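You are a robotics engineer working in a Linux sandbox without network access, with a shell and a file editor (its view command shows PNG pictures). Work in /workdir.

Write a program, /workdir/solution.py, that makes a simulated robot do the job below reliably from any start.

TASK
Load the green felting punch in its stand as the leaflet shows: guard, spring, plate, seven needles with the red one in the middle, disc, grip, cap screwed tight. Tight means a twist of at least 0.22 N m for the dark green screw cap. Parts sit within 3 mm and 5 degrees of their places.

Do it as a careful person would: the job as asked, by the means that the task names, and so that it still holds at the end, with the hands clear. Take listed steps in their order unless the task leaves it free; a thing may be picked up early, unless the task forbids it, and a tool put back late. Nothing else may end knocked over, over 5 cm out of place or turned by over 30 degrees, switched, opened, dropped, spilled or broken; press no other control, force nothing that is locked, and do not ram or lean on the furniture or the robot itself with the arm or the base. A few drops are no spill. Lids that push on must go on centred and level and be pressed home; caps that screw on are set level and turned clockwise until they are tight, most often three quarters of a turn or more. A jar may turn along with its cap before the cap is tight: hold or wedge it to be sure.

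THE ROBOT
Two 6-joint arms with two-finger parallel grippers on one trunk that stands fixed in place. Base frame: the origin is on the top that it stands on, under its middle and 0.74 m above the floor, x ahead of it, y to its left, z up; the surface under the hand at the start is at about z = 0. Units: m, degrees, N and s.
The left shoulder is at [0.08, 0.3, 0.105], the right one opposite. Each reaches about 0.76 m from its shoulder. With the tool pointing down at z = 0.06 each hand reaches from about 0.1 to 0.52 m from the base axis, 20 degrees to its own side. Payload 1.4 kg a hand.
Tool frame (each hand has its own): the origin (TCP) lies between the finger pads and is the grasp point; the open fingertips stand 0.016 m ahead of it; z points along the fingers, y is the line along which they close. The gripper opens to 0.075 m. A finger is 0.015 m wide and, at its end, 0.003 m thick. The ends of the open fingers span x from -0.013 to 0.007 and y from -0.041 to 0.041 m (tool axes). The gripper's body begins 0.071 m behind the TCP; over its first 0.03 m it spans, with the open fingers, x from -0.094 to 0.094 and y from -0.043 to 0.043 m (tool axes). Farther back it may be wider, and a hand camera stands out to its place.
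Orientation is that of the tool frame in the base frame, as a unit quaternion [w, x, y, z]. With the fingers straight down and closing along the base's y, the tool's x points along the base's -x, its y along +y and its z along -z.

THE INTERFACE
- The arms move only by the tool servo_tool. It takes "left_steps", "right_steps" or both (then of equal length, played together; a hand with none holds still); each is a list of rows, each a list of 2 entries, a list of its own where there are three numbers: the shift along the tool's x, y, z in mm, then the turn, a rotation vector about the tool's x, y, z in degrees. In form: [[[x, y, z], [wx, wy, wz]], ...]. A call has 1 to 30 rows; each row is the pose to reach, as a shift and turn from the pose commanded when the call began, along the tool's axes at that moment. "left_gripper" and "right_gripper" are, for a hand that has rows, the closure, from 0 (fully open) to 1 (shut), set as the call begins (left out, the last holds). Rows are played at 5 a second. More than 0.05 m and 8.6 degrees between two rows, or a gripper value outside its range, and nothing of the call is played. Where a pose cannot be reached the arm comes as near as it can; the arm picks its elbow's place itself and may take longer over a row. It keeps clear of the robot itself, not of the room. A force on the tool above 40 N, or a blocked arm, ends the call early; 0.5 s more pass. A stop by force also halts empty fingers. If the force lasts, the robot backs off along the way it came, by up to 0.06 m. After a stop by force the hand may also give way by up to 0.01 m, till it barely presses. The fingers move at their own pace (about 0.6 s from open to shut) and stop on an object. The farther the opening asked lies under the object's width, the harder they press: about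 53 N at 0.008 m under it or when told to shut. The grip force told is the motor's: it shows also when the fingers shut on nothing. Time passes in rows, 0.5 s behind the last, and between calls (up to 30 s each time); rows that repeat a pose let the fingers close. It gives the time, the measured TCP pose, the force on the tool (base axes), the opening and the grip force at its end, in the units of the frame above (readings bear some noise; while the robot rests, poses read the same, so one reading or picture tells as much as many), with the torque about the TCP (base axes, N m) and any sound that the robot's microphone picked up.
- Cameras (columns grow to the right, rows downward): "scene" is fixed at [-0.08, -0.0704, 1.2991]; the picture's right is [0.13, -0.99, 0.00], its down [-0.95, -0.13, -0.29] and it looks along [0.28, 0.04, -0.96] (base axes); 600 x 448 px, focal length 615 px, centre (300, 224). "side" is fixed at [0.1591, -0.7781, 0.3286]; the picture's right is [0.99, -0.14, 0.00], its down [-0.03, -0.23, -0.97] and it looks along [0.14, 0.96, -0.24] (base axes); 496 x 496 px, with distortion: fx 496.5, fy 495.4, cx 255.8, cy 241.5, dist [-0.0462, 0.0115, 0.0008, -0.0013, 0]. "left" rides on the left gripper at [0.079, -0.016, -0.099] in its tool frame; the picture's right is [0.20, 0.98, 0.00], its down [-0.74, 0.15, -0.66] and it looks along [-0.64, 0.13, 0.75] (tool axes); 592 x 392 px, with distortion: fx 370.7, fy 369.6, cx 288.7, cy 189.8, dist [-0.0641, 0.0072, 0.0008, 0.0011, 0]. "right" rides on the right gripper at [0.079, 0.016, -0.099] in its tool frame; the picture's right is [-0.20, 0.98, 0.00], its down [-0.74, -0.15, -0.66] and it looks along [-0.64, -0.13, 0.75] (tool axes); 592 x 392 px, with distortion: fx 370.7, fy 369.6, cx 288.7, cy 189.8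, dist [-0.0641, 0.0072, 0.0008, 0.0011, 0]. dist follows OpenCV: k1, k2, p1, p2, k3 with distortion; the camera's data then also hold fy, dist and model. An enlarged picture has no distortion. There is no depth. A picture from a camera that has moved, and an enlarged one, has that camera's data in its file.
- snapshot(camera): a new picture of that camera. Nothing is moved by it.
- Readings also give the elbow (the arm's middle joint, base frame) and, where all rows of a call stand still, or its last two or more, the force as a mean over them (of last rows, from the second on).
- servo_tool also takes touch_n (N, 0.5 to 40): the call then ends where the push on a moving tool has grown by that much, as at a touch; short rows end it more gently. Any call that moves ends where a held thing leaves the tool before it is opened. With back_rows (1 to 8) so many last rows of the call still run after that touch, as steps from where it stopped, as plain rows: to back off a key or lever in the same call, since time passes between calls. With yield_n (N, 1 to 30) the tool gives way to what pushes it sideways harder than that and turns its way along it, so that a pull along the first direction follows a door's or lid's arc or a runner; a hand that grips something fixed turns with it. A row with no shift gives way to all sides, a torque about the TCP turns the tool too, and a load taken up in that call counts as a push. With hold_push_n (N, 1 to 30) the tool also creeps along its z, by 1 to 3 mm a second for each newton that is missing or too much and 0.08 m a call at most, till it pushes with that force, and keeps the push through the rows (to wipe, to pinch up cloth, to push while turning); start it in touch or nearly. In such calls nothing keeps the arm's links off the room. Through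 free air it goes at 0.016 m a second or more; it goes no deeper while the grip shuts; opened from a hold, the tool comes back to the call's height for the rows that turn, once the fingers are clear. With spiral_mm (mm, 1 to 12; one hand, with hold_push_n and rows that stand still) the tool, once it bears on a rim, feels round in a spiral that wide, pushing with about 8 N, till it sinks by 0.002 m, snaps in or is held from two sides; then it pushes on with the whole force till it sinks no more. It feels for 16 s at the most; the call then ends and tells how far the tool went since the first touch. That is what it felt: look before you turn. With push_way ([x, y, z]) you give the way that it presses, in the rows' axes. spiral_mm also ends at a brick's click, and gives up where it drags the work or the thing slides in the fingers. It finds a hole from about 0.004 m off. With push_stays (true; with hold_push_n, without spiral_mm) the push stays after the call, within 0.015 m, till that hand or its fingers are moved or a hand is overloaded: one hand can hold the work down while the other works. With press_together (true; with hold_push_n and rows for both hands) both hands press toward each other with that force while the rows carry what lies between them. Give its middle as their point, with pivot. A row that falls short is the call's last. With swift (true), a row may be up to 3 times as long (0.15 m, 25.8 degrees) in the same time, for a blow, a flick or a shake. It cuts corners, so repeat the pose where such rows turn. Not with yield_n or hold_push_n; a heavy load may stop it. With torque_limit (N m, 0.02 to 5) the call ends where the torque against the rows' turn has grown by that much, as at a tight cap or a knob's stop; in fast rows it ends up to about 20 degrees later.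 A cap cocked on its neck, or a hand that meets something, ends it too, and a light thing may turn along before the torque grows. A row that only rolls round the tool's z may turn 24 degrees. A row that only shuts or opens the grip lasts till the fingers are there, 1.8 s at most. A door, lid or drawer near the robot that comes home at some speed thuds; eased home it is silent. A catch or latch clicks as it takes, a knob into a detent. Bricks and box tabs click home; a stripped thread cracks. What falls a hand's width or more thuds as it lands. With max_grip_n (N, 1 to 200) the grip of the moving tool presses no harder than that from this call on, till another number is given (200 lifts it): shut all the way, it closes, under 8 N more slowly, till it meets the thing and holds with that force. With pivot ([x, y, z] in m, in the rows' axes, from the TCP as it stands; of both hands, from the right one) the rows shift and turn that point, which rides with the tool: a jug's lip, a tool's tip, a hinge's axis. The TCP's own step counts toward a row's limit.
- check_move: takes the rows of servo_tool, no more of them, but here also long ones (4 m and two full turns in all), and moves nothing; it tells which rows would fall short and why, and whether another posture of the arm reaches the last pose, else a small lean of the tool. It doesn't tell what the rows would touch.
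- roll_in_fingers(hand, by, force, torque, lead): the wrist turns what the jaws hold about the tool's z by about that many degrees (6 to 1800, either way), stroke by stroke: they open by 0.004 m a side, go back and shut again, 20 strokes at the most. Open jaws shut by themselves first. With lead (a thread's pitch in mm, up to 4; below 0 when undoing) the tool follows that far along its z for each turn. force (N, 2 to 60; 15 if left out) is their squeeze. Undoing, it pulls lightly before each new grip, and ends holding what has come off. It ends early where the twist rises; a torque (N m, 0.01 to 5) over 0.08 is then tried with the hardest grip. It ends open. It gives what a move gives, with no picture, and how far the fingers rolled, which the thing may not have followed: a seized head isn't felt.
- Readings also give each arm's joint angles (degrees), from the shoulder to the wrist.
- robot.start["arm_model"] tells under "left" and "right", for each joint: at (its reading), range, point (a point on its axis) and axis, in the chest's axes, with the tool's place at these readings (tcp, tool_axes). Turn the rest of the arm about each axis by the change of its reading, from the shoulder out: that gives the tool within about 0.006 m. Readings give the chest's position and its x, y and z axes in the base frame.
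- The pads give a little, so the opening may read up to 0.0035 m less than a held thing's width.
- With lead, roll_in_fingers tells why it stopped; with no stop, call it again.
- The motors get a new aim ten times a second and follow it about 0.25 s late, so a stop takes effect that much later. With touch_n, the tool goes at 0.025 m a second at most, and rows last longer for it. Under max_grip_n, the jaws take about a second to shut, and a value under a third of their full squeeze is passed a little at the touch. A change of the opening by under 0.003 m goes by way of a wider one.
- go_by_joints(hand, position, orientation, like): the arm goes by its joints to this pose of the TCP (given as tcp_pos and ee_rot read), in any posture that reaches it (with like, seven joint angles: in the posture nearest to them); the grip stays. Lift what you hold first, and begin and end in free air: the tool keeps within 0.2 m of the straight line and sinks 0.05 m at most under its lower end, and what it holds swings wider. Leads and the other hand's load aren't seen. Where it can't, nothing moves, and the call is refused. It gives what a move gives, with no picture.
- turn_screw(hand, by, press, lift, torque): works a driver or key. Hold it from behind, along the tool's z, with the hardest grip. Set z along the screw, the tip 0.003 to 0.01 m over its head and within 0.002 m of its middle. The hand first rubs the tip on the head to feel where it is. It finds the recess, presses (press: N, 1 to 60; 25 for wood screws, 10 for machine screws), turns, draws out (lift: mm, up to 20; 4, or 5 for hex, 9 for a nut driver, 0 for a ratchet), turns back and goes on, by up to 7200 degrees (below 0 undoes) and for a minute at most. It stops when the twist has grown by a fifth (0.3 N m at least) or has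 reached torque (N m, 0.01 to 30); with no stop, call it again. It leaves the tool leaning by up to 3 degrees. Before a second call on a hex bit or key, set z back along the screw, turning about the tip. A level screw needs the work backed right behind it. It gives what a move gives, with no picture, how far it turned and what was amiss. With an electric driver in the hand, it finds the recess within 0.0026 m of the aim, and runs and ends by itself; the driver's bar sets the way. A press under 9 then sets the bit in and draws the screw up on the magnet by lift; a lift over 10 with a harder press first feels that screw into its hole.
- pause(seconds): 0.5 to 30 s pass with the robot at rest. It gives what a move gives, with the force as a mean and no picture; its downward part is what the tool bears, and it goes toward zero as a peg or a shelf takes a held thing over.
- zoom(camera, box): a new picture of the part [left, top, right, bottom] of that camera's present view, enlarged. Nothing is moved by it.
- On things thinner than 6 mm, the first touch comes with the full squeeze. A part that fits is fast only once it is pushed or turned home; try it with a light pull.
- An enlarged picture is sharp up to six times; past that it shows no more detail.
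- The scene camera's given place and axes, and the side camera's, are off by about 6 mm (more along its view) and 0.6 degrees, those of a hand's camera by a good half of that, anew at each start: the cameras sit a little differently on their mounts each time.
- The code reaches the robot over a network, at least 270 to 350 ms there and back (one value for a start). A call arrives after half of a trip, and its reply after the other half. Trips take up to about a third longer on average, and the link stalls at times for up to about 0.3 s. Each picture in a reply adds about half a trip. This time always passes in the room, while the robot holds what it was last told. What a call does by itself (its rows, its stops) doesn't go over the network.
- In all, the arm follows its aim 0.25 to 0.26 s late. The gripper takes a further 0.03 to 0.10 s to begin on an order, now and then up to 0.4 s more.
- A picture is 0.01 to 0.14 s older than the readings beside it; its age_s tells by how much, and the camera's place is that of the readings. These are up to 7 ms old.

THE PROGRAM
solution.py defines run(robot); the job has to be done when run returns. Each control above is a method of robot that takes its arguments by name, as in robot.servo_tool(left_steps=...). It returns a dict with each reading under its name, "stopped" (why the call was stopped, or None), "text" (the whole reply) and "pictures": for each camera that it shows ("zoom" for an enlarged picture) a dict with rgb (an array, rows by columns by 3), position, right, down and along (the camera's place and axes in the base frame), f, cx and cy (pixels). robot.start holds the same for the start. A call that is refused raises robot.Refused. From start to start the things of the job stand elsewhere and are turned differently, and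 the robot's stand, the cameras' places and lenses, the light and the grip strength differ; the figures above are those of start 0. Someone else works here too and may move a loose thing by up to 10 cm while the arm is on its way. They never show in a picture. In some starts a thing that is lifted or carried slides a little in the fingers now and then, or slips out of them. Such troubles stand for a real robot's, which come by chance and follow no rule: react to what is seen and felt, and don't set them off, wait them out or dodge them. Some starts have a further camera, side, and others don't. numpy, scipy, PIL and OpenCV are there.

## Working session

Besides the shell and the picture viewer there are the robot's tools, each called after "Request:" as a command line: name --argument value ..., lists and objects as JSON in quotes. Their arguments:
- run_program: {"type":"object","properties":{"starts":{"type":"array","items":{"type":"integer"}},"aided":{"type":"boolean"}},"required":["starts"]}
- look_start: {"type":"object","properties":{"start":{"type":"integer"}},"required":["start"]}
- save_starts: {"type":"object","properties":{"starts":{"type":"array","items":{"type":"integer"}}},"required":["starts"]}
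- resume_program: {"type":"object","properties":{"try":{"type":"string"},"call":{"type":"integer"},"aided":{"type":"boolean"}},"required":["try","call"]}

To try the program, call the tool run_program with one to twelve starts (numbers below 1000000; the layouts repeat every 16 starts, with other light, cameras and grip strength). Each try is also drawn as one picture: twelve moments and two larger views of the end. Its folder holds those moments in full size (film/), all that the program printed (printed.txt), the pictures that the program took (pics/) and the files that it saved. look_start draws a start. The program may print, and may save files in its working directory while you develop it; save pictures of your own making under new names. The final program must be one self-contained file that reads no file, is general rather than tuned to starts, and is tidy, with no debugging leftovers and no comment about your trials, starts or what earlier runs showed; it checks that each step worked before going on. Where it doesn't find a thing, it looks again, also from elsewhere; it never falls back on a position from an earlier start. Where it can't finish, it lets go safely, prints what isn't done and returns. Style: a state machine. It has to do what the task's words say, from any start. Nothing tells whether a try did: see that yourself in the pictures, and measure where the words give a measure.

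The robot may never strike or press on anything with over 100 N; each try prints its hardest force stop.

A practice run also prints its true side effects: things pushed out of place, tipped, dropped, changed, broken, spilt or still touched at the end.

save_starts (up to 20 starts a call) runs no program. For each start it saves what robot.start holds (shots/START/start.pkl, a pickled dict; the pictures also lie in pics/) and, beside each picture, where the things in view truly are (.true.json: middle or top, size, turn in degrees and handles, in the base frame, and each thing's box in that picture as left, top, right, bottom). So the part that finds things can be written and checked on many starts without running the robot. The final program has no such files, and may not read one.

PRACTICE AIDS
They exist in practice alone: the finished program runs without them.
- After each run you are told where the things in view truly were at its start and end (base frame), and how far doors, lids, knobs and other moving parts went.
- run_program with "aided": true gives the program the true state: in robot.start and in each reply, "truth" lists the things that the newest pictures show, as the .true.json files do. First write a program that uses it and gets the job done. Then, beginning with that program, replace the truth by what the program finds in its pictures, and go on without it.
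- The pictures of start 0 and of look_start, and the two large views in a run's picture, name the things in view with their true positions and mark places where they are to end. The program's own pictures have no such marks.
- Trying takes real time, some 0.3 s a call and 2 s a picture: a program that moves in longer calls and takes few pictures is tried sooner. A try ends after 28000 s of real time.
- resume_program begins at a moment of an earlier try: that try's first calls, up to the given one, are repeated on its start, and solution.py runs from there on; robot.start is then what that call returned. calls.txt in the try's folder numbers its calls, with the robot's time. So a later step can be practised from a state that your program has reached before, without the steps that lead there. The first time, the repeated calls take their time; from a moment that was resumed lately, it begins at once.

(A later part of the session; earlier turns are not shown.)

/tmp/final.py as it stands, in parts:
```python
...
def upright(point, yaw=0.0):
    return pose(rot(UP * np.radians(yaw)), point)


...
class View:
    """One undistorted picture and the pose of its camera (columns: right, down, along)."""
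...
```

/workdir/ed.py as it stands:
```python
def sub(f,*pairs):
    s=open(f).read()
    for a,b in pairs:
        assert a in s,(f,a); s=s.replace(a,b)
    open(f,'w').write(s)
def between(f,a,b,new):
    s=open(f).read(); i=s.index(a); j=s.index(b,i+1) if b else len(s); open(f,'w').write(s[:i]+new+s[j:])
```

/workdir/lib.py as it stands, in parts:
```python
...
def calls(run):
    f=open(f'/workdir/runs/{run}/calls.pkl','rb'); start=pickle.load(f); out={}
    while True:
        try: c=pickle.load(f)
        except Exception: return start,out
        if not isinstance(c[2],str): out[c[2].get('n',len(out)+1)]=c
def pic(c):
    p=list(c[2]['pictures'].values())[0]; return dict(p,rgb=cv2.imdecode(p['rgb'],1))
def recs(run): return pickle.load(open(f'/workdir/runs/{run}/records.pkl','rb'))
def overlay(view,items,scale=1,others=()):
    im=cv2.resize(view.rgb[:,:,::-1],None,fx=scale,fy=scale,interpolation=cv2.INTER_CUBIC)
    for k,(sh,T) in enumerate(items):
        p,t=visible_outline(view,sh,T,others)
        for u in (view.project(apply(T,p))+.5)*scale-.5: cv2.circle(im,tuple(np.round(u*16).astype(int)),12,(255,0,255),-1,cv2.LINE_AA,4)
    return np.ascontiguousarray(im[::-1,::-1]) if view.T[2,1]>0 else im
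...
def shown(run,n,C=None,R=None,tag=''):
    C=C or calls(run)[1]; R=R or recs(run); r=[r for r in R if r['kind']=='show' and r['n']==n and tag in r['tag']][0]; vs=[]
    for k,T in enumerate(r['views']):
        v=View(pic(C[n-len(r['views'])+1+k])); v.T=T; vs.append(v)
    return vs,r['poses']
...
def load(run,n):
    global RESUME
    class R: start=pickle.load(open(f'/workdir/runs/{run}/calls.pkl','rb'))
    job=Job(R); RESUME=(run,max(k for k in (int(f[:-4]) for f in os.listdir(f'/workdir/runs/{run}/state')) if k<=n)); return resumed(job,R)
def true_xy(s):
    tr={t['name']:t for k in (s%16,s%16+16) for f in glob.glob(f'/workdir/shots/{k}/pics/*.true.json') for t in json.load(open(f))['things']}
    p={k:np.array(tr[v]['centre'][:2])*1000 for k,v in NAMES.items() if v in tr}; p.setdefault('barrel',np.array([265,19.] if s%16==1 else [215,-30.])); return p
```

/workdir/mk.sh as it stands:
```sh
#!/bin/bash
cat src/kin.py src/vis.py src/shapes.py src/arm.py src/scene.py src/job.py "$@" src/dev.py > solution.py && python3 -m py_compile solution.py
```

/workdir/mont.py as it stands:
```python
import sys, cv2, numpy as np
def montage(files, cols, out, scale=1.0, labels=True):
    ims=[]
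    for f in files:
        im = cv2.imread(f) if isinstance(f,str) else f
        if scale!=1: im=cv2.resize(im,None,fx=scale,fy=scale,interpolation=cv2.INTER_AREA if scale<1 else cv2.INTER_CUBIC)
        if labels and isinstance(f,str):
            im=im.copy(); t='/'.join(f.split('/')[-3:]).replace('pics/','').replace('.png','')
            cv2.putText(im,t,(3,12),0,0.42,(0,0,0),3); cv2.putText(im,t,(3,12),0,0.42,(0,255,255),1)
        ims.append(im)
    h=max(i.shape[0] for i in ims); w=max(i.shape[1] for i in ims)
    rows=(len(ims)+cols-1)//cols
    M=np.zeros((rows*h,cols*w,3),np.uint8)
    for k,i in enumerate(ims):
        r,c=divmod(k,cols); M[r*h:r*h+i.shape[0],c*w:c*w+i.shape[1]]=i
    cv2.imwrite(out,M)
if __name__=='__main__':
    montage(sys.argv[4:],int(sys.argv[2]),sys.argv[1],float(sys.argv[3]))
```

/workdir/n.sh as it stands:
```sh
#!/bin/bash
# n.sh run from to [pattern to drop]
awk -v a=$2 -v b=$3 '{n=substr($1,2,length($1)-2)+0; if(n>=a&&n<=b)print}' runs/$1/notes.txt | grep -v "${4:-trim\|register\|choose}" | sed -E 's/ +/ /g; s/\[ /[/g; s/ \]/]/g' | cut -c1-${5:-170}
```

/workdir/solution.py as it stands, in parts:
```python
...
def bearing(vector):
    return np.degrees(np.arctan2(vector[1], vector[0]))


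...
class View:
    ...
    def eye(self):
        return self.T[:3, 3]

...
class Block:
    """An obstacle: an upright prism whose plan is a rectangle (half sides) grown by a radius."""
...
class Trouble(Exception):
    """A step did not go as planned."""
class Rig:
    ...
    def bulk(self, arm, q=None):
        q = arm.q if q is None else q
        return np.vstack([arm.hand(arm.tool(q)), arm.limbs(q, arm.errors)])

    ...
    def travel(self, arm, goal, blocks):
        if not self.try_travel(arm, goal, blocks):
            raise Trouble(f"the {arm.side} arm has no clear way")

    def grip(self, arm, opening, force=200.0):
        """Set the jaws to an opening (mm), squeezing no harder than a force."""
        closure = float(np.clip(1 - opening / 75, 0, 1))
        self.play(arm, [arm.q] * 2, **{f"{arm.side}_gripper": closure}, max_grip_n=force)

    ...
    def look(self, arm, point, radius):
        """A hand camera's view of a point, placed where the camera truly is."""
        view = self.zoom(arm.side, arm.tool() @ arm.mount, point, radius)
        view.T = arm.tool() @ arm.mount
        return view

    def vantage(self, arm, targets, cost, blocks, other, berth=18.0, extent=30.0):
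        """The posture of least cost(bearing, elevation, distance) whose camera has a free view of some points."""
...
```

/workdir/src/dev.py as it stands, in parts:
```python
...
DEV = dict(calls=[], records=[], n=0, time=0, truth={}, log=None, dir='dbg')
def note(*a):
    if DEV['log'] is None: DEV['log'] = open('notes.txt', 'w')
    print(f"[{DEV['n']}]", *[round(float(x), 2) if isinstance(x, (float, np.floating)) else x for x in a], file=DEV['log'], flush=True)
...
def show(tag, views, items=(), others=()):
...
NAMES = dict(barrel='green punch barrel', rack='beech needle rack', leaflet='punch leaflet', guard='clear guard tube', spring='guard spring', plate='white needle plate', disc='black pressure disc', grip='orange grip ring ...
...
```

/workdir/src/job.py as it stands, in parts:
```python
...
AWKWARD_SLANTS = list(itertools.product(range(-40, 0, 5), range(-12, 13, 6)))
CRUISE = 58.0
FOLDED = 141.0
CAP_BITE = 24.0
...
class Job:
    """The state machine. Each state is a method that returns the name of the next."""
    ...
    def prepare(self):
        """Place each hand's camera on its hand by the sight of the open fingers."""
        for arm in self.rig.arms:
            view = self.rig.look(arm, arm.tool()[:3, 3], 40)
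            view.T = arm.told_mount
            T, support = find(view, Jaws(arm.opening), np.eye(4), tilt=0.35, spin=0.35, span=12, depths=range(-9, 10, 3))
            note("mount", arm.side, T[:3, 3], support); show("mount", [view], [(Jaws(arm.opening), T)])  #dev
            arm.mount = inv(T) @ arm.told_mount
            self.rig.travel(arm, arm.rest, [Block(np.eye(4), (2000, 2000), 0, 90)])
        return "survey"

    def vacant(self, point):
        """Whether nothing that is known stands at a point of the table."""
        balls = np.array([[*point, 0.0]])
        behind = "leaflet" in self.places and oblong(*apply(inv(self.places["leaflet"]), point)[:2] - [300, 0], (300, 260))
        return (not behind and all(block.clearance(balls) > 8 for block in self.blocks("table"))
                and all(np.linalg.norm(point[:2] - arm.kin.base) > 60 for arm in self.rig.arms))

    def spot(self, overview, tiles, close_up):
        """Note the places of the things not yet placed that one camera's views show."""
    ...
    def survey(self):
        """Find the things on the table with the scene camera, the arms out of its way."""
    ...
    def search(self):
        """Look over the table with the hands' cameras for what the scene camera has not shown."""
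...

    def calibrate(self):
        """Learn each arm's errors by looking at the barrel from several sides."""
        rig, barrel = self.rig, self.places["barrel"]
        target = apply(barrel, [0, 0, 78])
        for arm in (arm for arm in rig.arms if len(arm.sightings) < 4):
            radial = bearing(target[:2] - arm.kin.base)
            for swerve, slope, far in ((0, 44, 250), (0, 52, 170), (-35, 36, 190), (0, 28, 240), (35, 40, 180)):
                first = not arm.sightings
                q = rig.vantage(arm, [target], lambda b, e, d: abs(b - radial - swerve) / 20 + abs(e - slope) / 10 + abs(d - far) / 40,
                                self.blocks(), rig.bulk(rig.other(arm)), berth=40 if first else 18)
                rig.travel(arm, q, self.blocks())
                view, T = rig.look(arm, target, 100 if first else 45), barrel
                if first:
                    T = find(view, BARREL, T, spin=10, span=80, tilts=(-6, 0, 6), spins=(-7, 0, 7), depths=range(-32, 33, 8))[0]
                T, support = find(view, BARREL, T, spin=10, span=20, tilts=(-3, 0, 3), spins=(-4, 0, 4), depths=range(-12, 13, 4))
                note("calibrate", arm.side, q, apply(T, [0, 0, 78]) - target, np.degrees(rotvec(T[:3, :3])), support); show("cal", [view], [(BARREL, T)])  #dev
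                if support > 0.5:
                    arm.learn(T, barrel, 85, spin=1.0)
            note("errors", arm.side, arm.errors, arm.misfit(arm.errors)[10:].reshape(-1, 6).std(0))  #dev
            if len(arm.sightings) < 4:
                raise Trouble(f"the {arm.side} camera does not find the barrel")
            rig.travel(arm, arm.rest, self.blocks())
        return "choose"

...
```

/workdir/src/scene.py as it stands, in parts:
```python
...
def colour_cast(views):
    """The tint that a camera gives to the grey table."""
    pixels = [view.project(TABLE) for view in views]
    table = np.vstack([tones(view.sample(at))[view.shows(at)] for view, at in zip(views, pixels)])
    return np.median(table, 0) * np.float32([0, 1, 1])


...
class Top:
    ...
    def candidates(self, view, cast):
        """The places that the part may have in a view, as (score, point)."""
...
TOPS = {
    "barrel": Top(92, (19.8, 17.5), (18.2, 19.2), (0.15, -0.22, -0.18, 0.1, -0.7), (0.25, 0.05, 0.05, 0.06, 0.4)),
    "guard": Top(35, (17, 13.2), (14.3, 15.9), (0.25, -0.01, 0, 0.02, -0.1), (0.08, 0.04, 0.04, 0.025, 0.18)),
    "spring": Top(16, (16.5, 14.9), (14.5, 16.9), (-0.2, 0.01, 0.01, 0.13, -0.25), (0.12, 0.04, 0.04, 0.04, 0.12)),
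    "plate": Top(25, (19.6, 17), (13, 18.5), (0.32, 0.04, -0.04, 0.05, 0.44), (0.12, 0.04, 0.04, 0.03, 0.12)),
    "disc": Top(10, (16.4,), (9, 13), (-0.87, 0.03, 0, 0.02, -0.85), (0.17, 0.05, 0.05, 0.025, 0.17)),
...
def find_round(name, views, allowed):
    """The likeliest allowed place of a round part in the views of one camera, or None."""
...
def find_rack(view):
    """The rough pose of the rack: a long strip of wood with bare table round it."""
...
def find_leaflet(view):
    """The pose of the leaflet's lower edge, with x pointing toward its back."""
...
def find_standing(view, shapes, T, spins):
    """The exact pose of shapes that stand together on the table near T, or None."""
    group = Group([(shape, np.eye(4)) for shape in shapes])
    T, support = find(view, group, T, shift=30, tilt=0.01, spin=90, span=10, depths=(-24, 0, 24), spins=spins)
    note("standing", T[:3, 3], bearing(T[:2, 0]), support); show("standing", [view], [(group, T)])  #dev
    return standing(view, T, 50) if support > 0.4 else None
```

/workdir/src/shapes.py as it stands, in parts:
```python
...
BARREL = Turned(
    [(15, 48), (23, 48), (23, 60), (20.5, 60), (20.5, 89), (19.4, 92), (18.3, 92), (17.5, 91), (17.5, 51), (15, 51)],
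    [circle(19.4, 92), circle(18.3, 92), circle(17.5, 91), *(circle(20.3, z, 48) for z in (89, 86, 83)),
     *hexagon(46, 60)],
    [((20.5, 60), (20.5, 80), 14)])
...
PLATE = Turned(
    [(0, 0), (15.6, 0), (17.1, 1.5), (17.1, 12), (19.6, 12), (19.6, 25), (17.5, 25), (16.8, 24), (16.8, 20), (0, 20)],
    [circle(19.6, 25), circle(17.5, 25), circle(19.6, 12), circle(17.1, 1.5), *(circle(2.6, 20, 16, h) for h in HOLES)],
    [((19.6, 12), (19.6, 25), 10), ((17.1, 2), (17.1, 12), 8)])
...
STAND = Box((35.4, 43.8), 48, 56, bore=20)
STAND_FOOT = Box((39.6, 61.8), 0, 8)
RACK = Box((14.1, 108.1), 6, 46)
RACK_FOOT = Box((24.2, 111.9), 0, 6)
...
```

```bash
cd /workdir && ls exp; python3 - <<'E'
from lib import *
seen=0
for d in sorted(glob.glob('runs/0*')):
    run=d[5:]
    if not os.path.exists(d+'/calls.pkl') or os.path.getsize(d+'/calls.pkl')>25e6: continue
    try: s,C=calls(run)
    except Exception: continue
    out=[]
    for n,(name,k,r) in C.items():
        for side in ('left','right'):
            g=k.get(side+'_gripper')
            if g and .88<g<1: out.append((round(75*(1-g),2),k.get('max_grip_n'),round(r[side+'_gripper_width']*1000,1),r[side+'_grasp_force']))
    if out: print(run,out[:40])
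E
```

```text
alljam.py
base.py
cycle.py
draws.py
draws2.py
draws3.py
draws4.py
draws5.py
e10.py
e2.py
e3.py
e4.py
e5.py
e6.py
e7.py
e8.py
e9.py
map6.py
r95.py
replay.py
scan.py
stop_guard.py
unjam.py
unwedge.py
unwedge2.py
015_start32 [(1.5, 200.0, 1.7, 0.1), (5.5, 200.0, 5.9, 0.0)]
015_start33 [(1.5, 200.0, 2.3, 0.1)]
015_start35 [(2.5, 200.0, 3.2, 0.1)]
017_start46 [(2.5, 200.0, 3.2, 0.0), (6.5, 200.0, 6.6, 0.1)]
017_start50 [(2.5, 200.0, 2.1, 0.1), (6.5, 200.0, 5.4, 0.0)]
017_start52 [(2.5, 200.0, 3.2, 0.0), (6.5, 200.0, 5.9, 0.0)]
017_start56 [(2.5, 200.0, 2.1, 0.1), (6.5, 200.0, 7.2, 0.0)]
017_start58 [(2.5, 200.0, 1.6, 0.0), (6.5, 200.0, 6.3, 0.0)]
019_start35 [(1.2, 25.0, 0.9, 53.8), (1.2, 25.0, 0.9, 54.4), (1.2, 25.0, 0.9, 53.9), (1.2, 25.0, 0.9, 54.0), (1.2, 25.0, 0.9, 54.2), (1.2, 25.0, 0.9, 43.8), (1.2, 25.0, 0.9, 44.4), (1.2, 25.0, 0.9, 53.8), (1.2, 25.0, 0.9, 54.0), (1.2, 25.0, 0.0, 41.6)]
019_start39 [(1.2, 25.0, 1.0, 58.3), (1.2, 25.0, 1.0, 57.7), (1.2, 25.0, 1.0, 57.7), (1.2, 25.0, 0.7, 58.0), (1.2, 25.0, 1.4, 31.0), (1.2, 25.0, 1.0, 48.2), (1.2, 25.0, 1.0, 42.1)]
019_start45 [(0.6, 25.0, 1.1, 40.5), (0.6, 25.0, 0.8, 52.5), (0.6, 25.0, 0.8, 59.4), (0.6, 25.0, 0.8, 59.7), (0.6, 25.0, 0.8, 57.4), (0.6, 25.0, 0.8, 60.3), (0.6, 25.0, 0.8, 51.2)]
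019_start49 [(0.6, 25.0, 1.1, 43.1), (0.6, 25.0, 0.8, 44.8), (0.6, 25.0, 0.8, 55.0), (0.6, 25.0, 0.8, 53.3), (0.6, 25.0, 0.8, 58.0), (0.6, 25.0, 0.8, 57.8), (0.6, 25.0, 0.8, 51.0)]
020_start35 [(5.0, 200.0, 5.8, 0.0), (4.0, 200.0, 3.5, 0.0), (3.5, 200.0, 4.3, 0.1), (3.0, 200.0, 2.6, 0.2), (2.5, 200.0, 2.9, 0.0), (2.2, 200.0, 1.7, 0.1), (2.0, 200.0, 2.9, 0.0), (1.8, 200.0, 1.7, 0.0), (1.6, 200.0, 0.6, 0.1), (1.5, 200.0, 0.6, 0.1), (1.4, 200.0, 0.0, 38.9), (1.3, 200.0, 0.0, 41.1), (3.0, 4, 2.0, 0.0), (1.8, 4, 2.0, 0.0)]
021_start33 [(1.5, 25.0, 4.3, 0.1), (1.5, 25.0, 1.6, 4.3), (1.5, 25.0, 2.0, 0.2), (1.5, 25.0, 2.3, 0.0), (1.5, 25.0, 7.0, 0.0), (1.5, 25.0, 2.3, 0.0), (1.5, 25.0, 5.9, 0.0), (1.5, 25.0, 2.3, 0.0), (1.5, 25.0, 2.0, 0.7), (1.5, 25.0, 2.3, 0.1), (1.5, 25.0, 5.1, 0.1), (1.5, 25.0, 1.2, 58.1), (1.5, 25.0, 3.5, 0.0), (1.5, 25.0, 2.3, 1.0), (1.5, 25.0, 4.3, 0.1), (1.5, 25.0, 2.3, 0.1), (1.5, 25.0, 4.7, 0.1), (1.5, 25.0, 1.6, 8.6), (1.5, 25.0, 2.3, 0.0), (1.5, 25.0, 5.1, 0.0), (1.5, 25.0, 0.8, 57.9), (1.5, 25.0, 2.0, 0.7), (1.5, 25.0, 3.9, 0.2), (1.5, 25.0, 0.8, 55.6), (1.5, 25.0, 3.9, 0.1), (1.5, 25.0, 2.3, 0.1), (1.5, 25.0, 4.3, 0.0), (1.5, 25.0, 4.7, 0.0), (1.5, 25.0, 0.8, 58.0), (1.5, 25.0, 1.2, 58.2), (1.5, 25.0, 2.0, 2.4), (1.5, 25.0, 1.2, 55.0), (1.5, 25.0, 4.3, 0.1), (1.5, 25.0, 3.5, 0.0), (1.5, 25.0, 4.3, 0.1), (1.5, 25.0, 5.5, 0.0), (1.5, 25.0, 5.9, 0.0), (1.5, 25.0, 4.7, 0.1), (1.5, 25.0, 8.2, 0.0), (1.5, 25.0, 2.0, 1.0)]
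021_start35 [(1.5, 25.0, 0.9, 53.8), (1.5, 25.0, 5.5, 0.1), (1.5, 25.0, 6.1, 0.1), (1.5, 25.0, 1.7, 25.5), (1.5, 25.0, 7.8, 1.8), (1.5, 25.0, 5.2, 0.1), (1.5, 25.0, 2.0, 2.3), (1.5, 25.0, 1.4, 52.9), (1.5, 25.0, 4.1, 0.0), (1.5, 25.0, 8.1, 0.1), (1.5, 25.0, 4.9, 0.1), (1.5, 25.0, 0.9, 53.9), (1.5, 25.0, 3.5, 0.2), (1.5, 25.0, 2.3, 0.0), (1.5, 25.0, 1.7, 3.0), (1.5, 25.0, 1.7, 5.0), (1.5, 25.0, 0.9, 53.9), (1.5, 25.0, 4.6, 0.1), (1.5, 25.0, 2.0, 1.5), (1.5, 25.0, 2.3, 0.0), (1.5, 25.0, 1.4, 4.1), (1.5, 25.0, 1.7, 5.1), (1.5, 25.0, 4.3, 0.1), (1.5, 25.0, 2.0, 0.4), (1.5, 25.0, 0.9, 51.3), (1.5, 25.0, 4.6, 0.0), (1.5, 25.0, 0.9, 53.9), (1.5, 25.0, 2.0, 1.3), (1.5, 25.0, 2.0, 0.8), (1.5, 25.0, 4.9, 0.0), (1.5, 25.0, 4.6, 0.1), (1.5, 25.0, 0.9, 51.8), (1.5, 25.0, 0.9, 54.0), (1.5, 25.0, 3.8, 0.1), (1.5, 25.0, 4.1, 0.2), (1.5, 25.0, 13.3, 0.0), (1.5, 25.0, 2.3, 0.1), (1.5, 25.0, 5.8, 0.0), (1.5, 25.0, 7.5, 0.0), (1.5, 25.0, 2.6, 0.1)]
021_start37 [(1.5, 25.0, 2.0, 0.6), (1.5, 25.0, 3.9, 0.0), (1.5, 25.0, 3.9, 22.0), (1.5, 25.0, 3.5, 51.2), (1.5, 25.0, 3.5, 50.7), (1.5, 25.0, 3.5, 51.2), (1.5, 25.0, 3.5, 51.3), (1.5, 25.0, 3.5, 48.5), (1.5, 25.0, 3.9, 22.2), (1.5, 25.0, 4.3, 22.4), (1.5, 25.0, 3.5, 0.0), (1.5, 25.0, 5.1, 0.0), (1.5, 25.0, 4.3, 0.0), (1.5, 25.0, 4.3, 0.2), (1.5, 25.0, 1.2, 50.0), (1.5, 25.0, 5.1, 2.4), (1.5, 25.0, 5.1, 0.2), (1.5, 25.0, 4.7, 0.1), (1.5, 25.0, 5.9, 2.6), (1.5, 25.0, 1.2, 50.9), (1.5, 25.0, 4.7, 0.1), (1.5, 25.0, 5.5, 0.0), (1.5, 25.0, 3.5, 0.0), (1.5, 25.0, 2.3, 2.3), (1.5, 25.0, 1.6, 4.9), (1.5, 25.0, 2.0, 4.7), (1.5, 25.0, 2.0, 1.1), (1.5, 25.0, 1.2, 48.1), (1.5, 25.0, 3.9, 0.1), (1.5, 25.0, 8.6, 3.6), (1.5, 25.0, 3.9, 0.1), (1.5, 25.0, 1.6, 3.2), (1.5, 25.0, 3.5, 0.2), (1.5, 25.0, 3.9, 0.1), (1.5, 25.0, 2.0, 0.7), (1.5, 25.0, 1.2, 48.1), (1.5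, 25.0, 4.7, 0.1), (1.5, 25.0, 2.0, 0.2), (1.5, 25.0, 3.5, 0.9), (1.5, 25.0, 4.7, 0.0)]
021_start39 [(1.5, 25.0, 2.0, 0.1), (1.5, 25.0, 4.4, 0.1), (1.5, 25.0, 4.4, 0.0), (1.5, 25.0, 5.1, 0.0), (1.5, 25.0, 1.7, 1.8), (1.5, 25.0, 2.0, 0.7), (1.5, 25.0, 1.7, 6.4), (1.5, 25.0, 4.8, 0.0), (1.5, 25.0, 4.8, 0.0), (1.5, 25.0, 4.8, 0.1), (1.5, 25.0, 6.1, 0.0), (1.5, 25.0, 1.7, 5.6), (1.5, 25.0, 3.4, 0.0), (1.5, 25.0, 6.5, 6.3), (1.5, 25.0, 3.7, 0.2), (1.5, 25.0, 7.8, 0.6), (1.5, 25.0, 2.7, 0.1), (1.5, 25.0, 1.7, 3.9), (1.5, 25.0, 1.0, 57.6), (1.5, 25.0, 4.4, 0.0), (1.5, 25.0, 4.4, 0.1), (1.5, 25.0, 1.7, 1.0), (1.5, 25.0, 4.8, 0.0), (1.5, 25.0, 4.8, 0.0), (1.5, 25.0, 2.0, 0.5), (1.5, 25.0, 1.0, 53.9), (1.5, 25.0, 5.4, 0.1), (1.5, 25.0, 5.8, 0.1), (1.5, 25.0, 4.8, 0.0), (1.5, 25.0, 2.4, 0.0), (1.5, 25.0, 1.7, 11.6), (1.5, 25.0, 1.0, 52.7), (1.5, 25.0, 1.4, 4.7), (1.5, 25.0, 1.4, 5.7), (1.5, 25.0, 1.7, 7.2), (1.5, 25.0, 2.7, 0.4), (1.5, 25.0, 2.0, 0.7), (1.5, 25.0, 2.4, 0.0), (1.5, 25.0, 4.1, 0.1), (1.5, 25.0, 8.8, 6.1)]
021_start43 [(1.5, 25.0, 1.3, 4.2), (1.5, 25.0, 1.0, 30.5), (1.5, 25.0, 1.7, 14.4), (1.5, 25.0, 5.6, 0.1), (1.5, 25.0, 2.6, 0.1), (1.5, 25.0, 2.6, 0.4), (1.5, 25.0, 2.3, 0.1), (1.5, 25.0, 6.6, 0.4), (1.5, 25.0, 6.3, 0.0), (1.5, 25.0, 7.3, 0.4), (1.5, 25.0, 6.3, 0.1), (1.5, 25.0, 5.6, 0.7), (1.5, 25.0, 1.7, 6.4), (1.5, 25.0, 1.0, 50.8), (1.5, 25.0, 3.3, 0.3), (1.5, 25.0, 8.3, 0.9), (1.5, 25.0, 1.0, 51.5), (1.5, 25.0, 5.6, 0.2), (1.5, 25.0, 7.6, 0.4), (1.5, 25.0, 2.3, 0.7), (1.5, 25.0, 1.7, 5.5), (1.5, 25.0, 1.0, 52.0), (1.5, 25.0, 5.9, 0.1), (1.5, 25.0, 14.9, 2.2), (1.5, 25.0, 4.0, 0.2), (1.5, 25.0, 7.3, 0.1), (1.5, 25.0, 4.0, 0.1), (1.5, 25.0, 1.7, 43.8), (1.5, 25.0, 5.0, 0.5), (1.5, 25.0, 2.0, 2.2), (1.5, 25.0, 1.7, 7.2), (1.5, 25.0, 5.0, 0.1), (1.5, 25.0, 5.0, 0.0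), (1.5, 25.0, 1.7, 3.5), (1.5, 25.0, 4.0, 0.0), (1.5, 25.0, 1.0, 52.1), (1.5, 25.0, 4.0, 0.1), (1.5, 25.0, 2.0, 1.3), (1.5, 25.0, 5.3, 0.0), (1.5, 25.0, 3.0, 0.1)]
021_start45 [(1.5, 25.0, 5.0, 0.1), (1.5, 25.0, 1.1, 59.8), (1.5, 25.0, 1.9, 1.2), (1.5, 25.0, 5.3, 0.1), (1.5, 25.0, 1.9, 1.2), (1.5, 25.0, 3.8, 0.3), (1.5, 25.0, 2.1, 0.1), (1.5, 25.0, 4.2, 0.3), (1.5, 25.0, 8.0, 0.0), (1.5, 25.0, 5.0, 0.3), (1.5, 25.0, 2.1, 1.0), (1.5, 25.0, 1.7, 2.7), (1.5, 25.0, 7.6, 0.3), (1.5, 25.0, 5.0, 0.0), (1.5, 25.0, 2.3, 0.1), (1.5, 25.0, 7.6, 0.1), (1.5, 25.0, 2.9, 0.1), (1.5, 25.0, 1.1, 56.9), (1.5, 25.0, 5.3, 2.5), (1.5, 25.0, 5.0, 0.1), (1.5, 25.0, 5.3, 0.0), (1.5, 25.0, 0.8, 59.9), (1.5, 25.0, 5.5, 0.0), (1.5, 25.0, 2.1, 0.1), (1.5, 25.0, 4.0, 0.1), (1.5, 25.0, 1.1, 42.7), (1.5, 25.0, 2.7, 0.0), (1.5, 25.0, 1.9, 1.3), (1.5, 25.0, 4.2, 0.1), (1.5, 25.0, 4.6, 0.1), (1.5, 25.0, 6.1, 0.1), (1.5, 25.0, 2.5, 0.1), (1.5, 25.0, 2.3, 0.0), (1.5, 25.0, 5.0, 0.2), (1.5, 25.0, 6.1, 0.1), (1.5, 25.0, 5.0, 0.1), (1.5, 25.0, 5.5, 0.0), (1.5, 25.0, 2.1, 0.4), (1.5, 25.0, 4.0, 0.1), (1.5, 25.0, 2.3, 0.0)]
025_start86 [(2.5, 200.0, 2.3, 0.0), (6.5, 200.0, 6.1, 0.1)]
```

```bash
cd /workdir && cat ed.py && python3 - <<'E'
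from ed import *
between('src/scene.py','def find_round(','def find_rack(','''def find_round(names, views):
    """The poses that round parts may have in the views of one camera, as (name, pose), the likeliest first."""
    cast = colour_cast(views)
    found = [(score, name, upright(point)) for name in names for view in views
             for score, point in TOPS[name].candidates(view, cast) if score > 0.3]
    note("found", *(f"{n} {s:.2f} {T[0, 3]:.0f},{T[1, 3]:.0f};" for s, n, T in sorted(found, key=lambda item: -item[0])))  #dev
    return [item[1:] for item in sorted(found, key=lambda item: -item[0])]


''')
between('src/job.py','    def spot(','    def survey(','''    def spot(self, overview, tiles, close_up):
        """Note the places of the things not yet placed that one camera's views show."""
        places = self.places
        if "leaflet" not in places and (T := find_leaflet(overview)) is not None:
            places["leaflet"] = T
        for _, T in find_round({"barrel"} - set(places), tiles):
            if "barrel" not in places and self.vacant(T[:3, 3]):
                T = find_standing(close_up(T, 90), (STAND, STAND_FOOT, BARREL), T, range(-90, 90, 4))
                places.update({} if T is None else {"barrel": T})
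        if "rack" not in places and (T := find_rack(overview)) is not None:
            T = find_standing(close_up(T, 130), (RACK, RACK_FOOT), T, range(-6, 7, 2))
            places.update({} if T is None else {"rack": T})
        for name, T in find_round(set(TOPS) - {"barrel", *places, *self.fitted}, tiles):
            if name not in places and self.vacant(T[:3, 3]):
                places[name] = T

''')
E
sed -n '/def spot/,/def search/p' src/job.py; sed -n '/^def find_round/,/^def find_leaflet/p' src/scene.py | head -14; ./n.sh 027_start93 0 400 'trim|register|calibrate|measure|lowered' 160 | head -70
```

```text
def sub(f,*pairs):
    s=open(f).read()
    for a,b in pairs:
        assert a in s,(f,a); s=s.replace(a,b)
    open(f,'w').write(s)
def between(f,a,b,new):
    s=open(f).read(); i=s.index(a); j=s.index(b,i+1) if b else len(s); open(f,'w').write(s[:i]+new+s[j:])
    def spot(self, overview, tiles, close_up):
        """Note the places of the things not yet placed that one camera's views show."""
        places = self.places
        if "leaflet" not in places and (T := find_leaflet(overview)) is not None:
            places["leaflet"] = T
        for _, T in find_round({"barrel"} - set(places), tiles):
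            if "barrel" not in places and self.vacant(T[:3, 3]):
                T = find_standing(close_up(T, 90), (STAND, STAND_FOOT, BARREL), T, range(-90, 90, 4))
                places.update({} if T is None else {"barrel": T})
        if "rack" not in places and (T := find_rack(overview)) is not None:
            T = find_standing(close_up(T, 130), (RACK, RACK_FOOT), T, range(-6, 7, 2))
            places.update({} if T is None else {"rack": T})
        for name, T in find_round(set(TOPS) - {"barrel", *places, *self.fitted}, tiles):
            if name not in places and self.vacant(T[:3, 3]):
                places[name] = T

    def survey(self):
        """Find the things on the table with the scene camera, the arms out of its way."""
        self.park()
        zoom = functools.partial(self.rig.zoom, "scene", camera_pose(self.rig.lenses["scene"]))
        self.places = {name: T for name, T in self.places.items() if name == "barrel"}
        self.rack_read = False
        tiles = [zoom([x, y, 0], 165) for x in (60, 330) for y in (-220, 30, 280)]
        overview = zoom([250, 30, 0], 450)
        self.spot(overview, tiles, lambda T, radius: zoom(apply(T, UP * 40), radius))
        self.bare = bare_spots(overview)
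        return "calibrate" if "barrel" in self.places else "search"

    def search(self):
def find_round(names, views):
    """The poses that round parts may have in the views of one camera, as (name, pose), the likeliest first."""
    cast = colour_cast(views)
    found = [(score, name, upright(point)) for name in names for view in views
             for score, point in TOPS[name].candidates(view, cast) if score > 0.3]
    note("found", *(f"{n} {s:.2f} {T[0, 3]:.0f},{T[1, 3]:.0f};" for s, n, T in sorted(found, key=lambda item: -item[0])))  #dev
    return [item[1:] for item in sorted(found, key=lambda item: -item[0])]


def find_rack(view):
    """The rough pose of the rack: a long strip of wood with bare table round it."""
    plan = Plan(view, 25, colour_cast([view]))
    wood = np.clip((plan.tone[..., 1] - plan.tone[..., 2]) / 0.2 - 1, 0, 1)
    T, score = plan.match(wood, lambda x, y: 1.5 * oblong(x, y, (25, 110)) - 0.5 * oblong(x, y, (45, 135)),
[0] STATE prepare guard t 0
[1] mount left [0.72 -4.2 -0.36] 0.95
[5] mount right [-1. 3.81 -3.08] 0.94
[8] STATE survey guard t 9.8
[21] found leaflet 1.0
[21] found barrel 0.81 [225. -16. 0.] next 0.08
[22] standing [221.32 -15.38 7.99] 0.12 0.81
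[22] found rack 0.83
[23] standing [336.86 116.27 9.42] 0.89 0.89
[23] found grip 0.89 [217. -140. 0.] next -0.04
[23] found cap 0.76 [327. -178. 0.] next -0.03
[23] found plate 0.38 [251. 248. 0.] next -0.13
[23] found disc 0.78 [89. -60. 0.] next 0.1
[23] found guard 0.01 [100. -398. 0.] next -0.17
[23] found spring 0.47 [226. 179. 0.] next 0.23
[23] STATE calibrate guard t 15.6
[27] calibrate left [66.38 1.93 92.55 77.61 88.8 -8.54] [-10.67 -26.14 5.32] [-1.16 -0.82 -2.11] 0.75
[31] calibrate left [68.27 19.21 78.59 72.86 88.94 -8.9] [1.81 0.78 0.49] [-0.41 -0.04 -0.14] 0.87
[35] calibrate left [57.23 6.61 96.74 57.12 73.65 -42.66] [-0.29 0.24 -0.76] [-0.26 -0.05 0.39] 0.87
[39] calibrate left [71.32 -5.24 111.85 63.74 89.48 -6.07] [-1.01 -0.25 0.42] [-0.27 0.17 -0.18] 0.88
[43] calibrate left [70.31 12.56 88.04 63.12 96.84 21.91] [1.26 0.01 0.41] [-0.2 -0.01 0.25] 0.87
[43] errors left [0.05 0.51 -0.06 1.27 -0.15 2.59 12.83 18.52 -0.5 0.03] [0.77 0.24 0.56 0.27 0.19 0.17]
[50] calibrate right [63.74 -3.76 97.56 78.35 88.44 -11.15] [-6.12 -26.57 -1.93] [-1.22 1.98 -2.67] 0.68
[54] calibrate right [61.15 7.45 93.04 73.55 87.39 -10.86] [-1.89 0.73 -0.1] [0.28 -0.01 -0.14] 0.83
[58] calibrate right [64.58 -7.67 110.84 60.66 105.97 45.15] [-0.02 -0.4 0.32] [0.17 0.07 0.18] 0.84
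[62] calibrate right [61.99 -17.09 121.17 69.69 87.64 -9.75] [-0.79 0.28 -0.54] [0.05 0.06 0.17] 0.79
[66] calibrate right [57.62 -1.18 102.85 68.99 77.83 -43.17] [-0.4 0.13 -0.47] [0.14 0.21 0.12] 0.85
[66] errors right [-0.44 0.83 -1.24 -1.18 0.35 -3.52 -3.27 15. -2.31 -0.1] [0.47 0.15 0.5 0.17 0.12 0.08]
[69] STATE choose guard t 100.9
[69] STATE search guard t 100.9
[69] tight vantage 10.98 [109.53 -23.1 124.65 76.46 96.84 -112.61]
[71] tight vantage 15.74 [132.53 -10.54 110.68 78.15 90.15 100.]
[73] tight vantage 14.39 [52.06 -7.11 104.33 82.04 81.98 110.29]
[75] tight vantage 16.21 [71.04 -6.69 103.97 80.46 98.13 -96.53]
[77] tight vantage 13.4 [61.61 -20.76 114.89 81.87 82.49 104.23]
[79] tight vantage 14.57 [3.3 3.13 94.35 81.65 82.03 111.54]
[81] tight vantage 13.85 [39.2 9.76 86.88 81.43 96.82 -112.95]
[83] tight vantage 14.91 [45.26 13.98 81.72 81.23 98.04 -102.36]
[85] tight vantage 16.39 [20.56 -4.24 101.75 78.78 97.9 -107.11]
[87] TROUBLE search the guard is nowhere to be seen
[87] STATE recover guard t 147.6
[87] STATE survey guard t 147.6
[97] found leaflet 1.0
[97] found rack 0.83
[98] standing [336.88 116.28 9.38] 0.89 0.89
[98] found grip 0.89 [217. -140. 0.] next -0.04
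[98] found cap 0.77 [327. -178. 0.] next -0.02
[98] found plate 0.39 [250. 249. 0.] next -0.12
[98] found disc 0.79 [89. -60. 0.] next 0.11
[98] found guard 0.0 [98. -398. 0.] next -0.15
[98] found spring 0.46 [226. 179. 0.] next 0.24
[98] STATE calibrate guard t 150.7
[98] STATE choose guard t 150.7
[98] STATE search guard t 150.7
[98] tight vantage 10.98 [109.53 -23.1 124.65 76.46 96.84 -112.61]
[100] tight vantage 15.74 [132.53 -10.54 110.68 78.15 90.15 100.]
[102] tight vantage 14.39 [52.06 -7.11 104.33 82.04 81.98 110.29]
[104] tight vantage 16.21 [71.04 -6.69 103.97 80.46 98.13 -96.53]
[106] tight vantage 13.4 [61.61 -20.76 114.89 81.87 82.49 104.23]
[108] tight vantage 14.57 [3.3 3.13 94.35 81.65 82.03 111.54]
[110] tight vantage 13.85 [39.2 9.76 86.88 81.43 96.82 -112.95]
[110] tight vantage 14.91 [45.26 13.98 81.72 81.23 98.04 -102.36]
[112] tight vantage 16.39 [20.56 -4.24 101.75 78.78 97.9 -107.11]
[114] TROUBLE search the guard is nowhere to be seen
[114] STATE recover guard t 203.6
[114] STATE survey guard t 203.6
[127] found leaflet 1.0
[127] found rack 0.83
[128] standing [336.87 116.27 9.4] 0.89 0.89
[128] found grip 0.89 [217. -140. 0.] next -0.04
```

```bash
cd /workdir && cat > an_spot.py <<'E'
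from lib import *
import lib
def survey_of(run,quiet=True):
    f=open(f'/workdir/runs/{run}/calls.pkl','rb'); start=pickle.load(f); P=[]
    for i in range(40):
        c=pickle.load(f)
        if c[0]=='zoom' and c[1]['camera']=='scene': P.append(View(pic(c)))
    class R: pass
    R.start=start; job=Job(R); cl=iter(P[7:]); DEV['log']=open('/dev/null','w') if quiet else sys.stdout
    job.spot(P[6],P[:6],lambda T,r:P[7] if r==90 else P[8]); return job
if __name__=='__main__':
  for d in sorted(glob.glob('runs/02[457]*')):
    run=d[5:]; job=survey_of(run); s=int(run.split('start')[1]); tr=true_xy(s); off=job.places['barrel'][:2,3]-tr['barrel']
    print(run,'missing',set(NAMES)-set(job.places),'far',{k:round(e) for k,T in job.places.items() if k in tr and k!='leaflet' and (e:=np.linalg.norm(T[:2,3]-off-tr[k]))>12})
  run='027_start93'; job=survey_of(run,False); s,C=calls(run); R=recs(run); ims=[]
  for r in R:
    if r['kind']=='show' and r['tag']=='search' and r['n']<90:
        (v,),_=shown(run,r['n'],C,R); job.places.pop('plate',None); job.spot(v,[v],lambda T,r:v); print(r['n'],job.places.get('plate',np.zeros((4,4)))[:2,3]); ims.append(cv2.resize(overlay(v,[(PLATE,upright([4,110,0]))]),None,fx=.66,fy=.66))
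  while len(ims)%3: ims.append(ims[0]*0)
  cv2.imwrite('v/m.jpg',np.vstack([np.hstack(ims[i:i+3]) for i in range(0,len(ims),3)]))
E
python3 an_spot.py 2>&1 | cut -c1-400 | grep -v "missing set() far {}"
```

```text
025_start75 missing set() far {'spring': 12}
025_start81 missing set() far {'spring': 16}
027_start93 missing {'plate'} far {}
[0] found leaflet 1.0
[0] found barrel 0.81 225,-16; barrel 0.59 224,-16;
[0] standing [221.32 -15.38   7.99] 0.12 0.81
[0] found rack 0.83
[0] standing [336.86 116.27   9.42] 0.89 0.89
[0] found grip 0.89 217,-140; grip 0.89 217,-140; grip 0.89 217,-140; grip 0.88 217,-140; disc 0.78 89,-60; disc 0.78 89,-60; cap 0.76 327,-178; guard 0.56 245,245; spring 0.47 226,179; spring 0.43 212,175; spring 0.42 215,169; spring 0.41 212,175; plate 0.38 251,248; cap 0.34 240,-17; cap 0.32 327,-178; spring 0.31 213,171; disc 0.30 218,-138;
Traceback (most recent call last):
  File "/workdir/an_spot.py", line 20, in <module>
    cv2.imwrite('v/m.jpg',np.vstack([np.hstack(ims[i:i+3]) for i in range(0,len(ims),3)]))
                          ~~~~~~~~~^^^^^^^^^^^^^^^^^^^^^^^^^^^^^^^^^^^^^^^^^^^^^^^^^^^^^^
ValueError: need at least one array to concatenate
```

View /workdir/v/m.jpg

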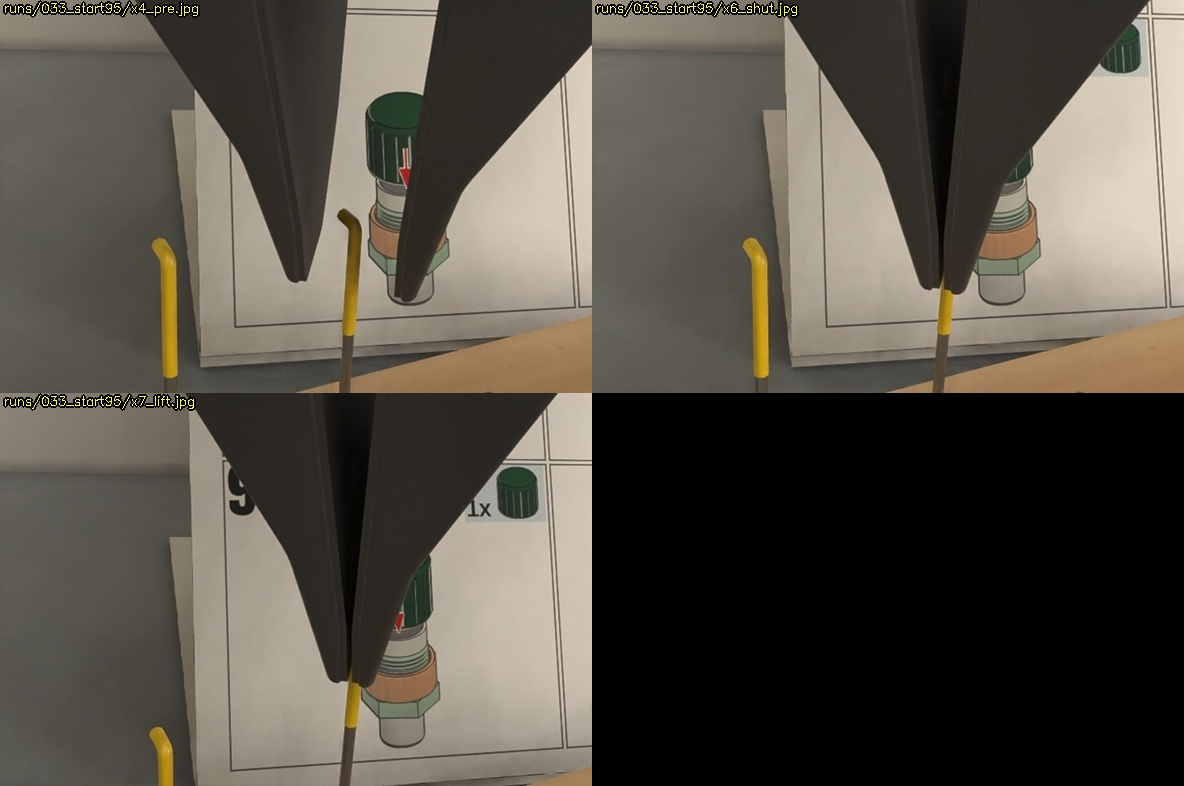

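```bash
cd /workdir && python3 - <<'E'
from lib import *
s,C=calls('027_start93')
for n in range(69,88):
    name,k,r=C[n]; print(n,name,r.get('stopped'),[l[:200] for l in r['text'].split('\n') if not l.startswith(("left_", "right_", "chest", "time", "left j", "right j"))][:3])
E
grep -c 'STATE search' runs/0*/notes.txt | grep -v ':0'; grep -n "STOP" runs/027_start93/notes.txt | head -3 | cut -c1-300
```

```text
69 go_by_joints None []
70 check_move None ['every row is in reach']
71 servo_tool None []
72 check_move None ['every row is in reach']
73 servo_tool None []
74 check_move None ['every row is in reach']
75 servo_tool None []
76 check_move None ['every row is in reach']
77 servo_tool None []
78 check_move None ['every row is in reach']
79 servo_tool None []
80 check_move None ['every row is in reach']
81 servo_tool None []
82 check_move None ['every row is in reach']
83 servo_tool None []
84 check_move None ['every row is in reach']
85 servo_tool None []
86 check_move None ['every row is in reach']
87 servo_tool None []
runs/027_start93/notes.txt:6
```

```bash
cd /workdir && python3 - <<'E'
from ed import *
between('src/job.py','    def search(','    def calibrate(','''    def search(self):
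        """Look over the table with the hands' cameras for what the scene camera has not shown."""
        rig, wanted = self.rig, self.source
        blocks = [*self.blocks(), UNKNOWN]
        for x, y in itertools.product((20, 180, 340), (-240, -80, 80, 240)):
            arm, other, target = rig.arms[y < 0], rig.arms[y > 0], np.array([x, y, 0.0])
            radial = bearing(target[:2] - arm.kin.base)
            with contextlib.suppress(Trouble):
                q = rig.vantage(arm, [target], lambda b, e, d: abs(b - radial) / 40 + abs(e - 68) / 10 + abs(d - 340) / 40,
                                blocks, rig.bulk(other, other.rest), extent=60)
                rig.travel(other, other.rest, blocks)
                rig.travel(arm, q, blocks)
                rig.grip(arm, 75)
                view = rig.look(arm, target, 1000)
                self.spot(view, [view], lambda T, radius: view)
                show("search", [view])  #dev
            if wanted in self.places:
                return "calibrate"
        raise Trouble(f"the {wanted} is nowhere to be seen")

''')
sub('src/job.py',("[Block(np.eye(4), (2000, 2000), 0, 90)]","[UNKNOWN]"),("CRUISE = 58.0\n","UNKNOWN = Block(np.eye(4), (2000, 2000), 0, 88)\nCRUISE = 58.0\n"))
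E
cat > exp/search.py <<'E'

_survey=Job.survey
def _sv(self):
    r=_survey(self); DEV['scene']=dict(self.places); self.places={k:v for k,v in self.places.items() if k in KEEP}
    return "calibrate" if "barrel" in self.places else "search"
Job.survey=_sv
_spot=Job.spot
def _sp(self,*a):
    if 'scene' in DEV:
        keep=self.places; self.places=dict(keep); _spot(self,*a)
        note('SPOT',{k:np.round((T-DEV['scene'].get(k,np.eye(4)))[:2,3]) for k,T in self.places.items() if k not in keep}); self.places=keep
    else: _spot(self,*a)
Job.spot=_sp
KEEP=('leaflet','barrel')
def STOP(job): return job.state in('recover',)
E
./mk.sh && cat exp/search.py >> solution.py
```

```text
(no output)
```

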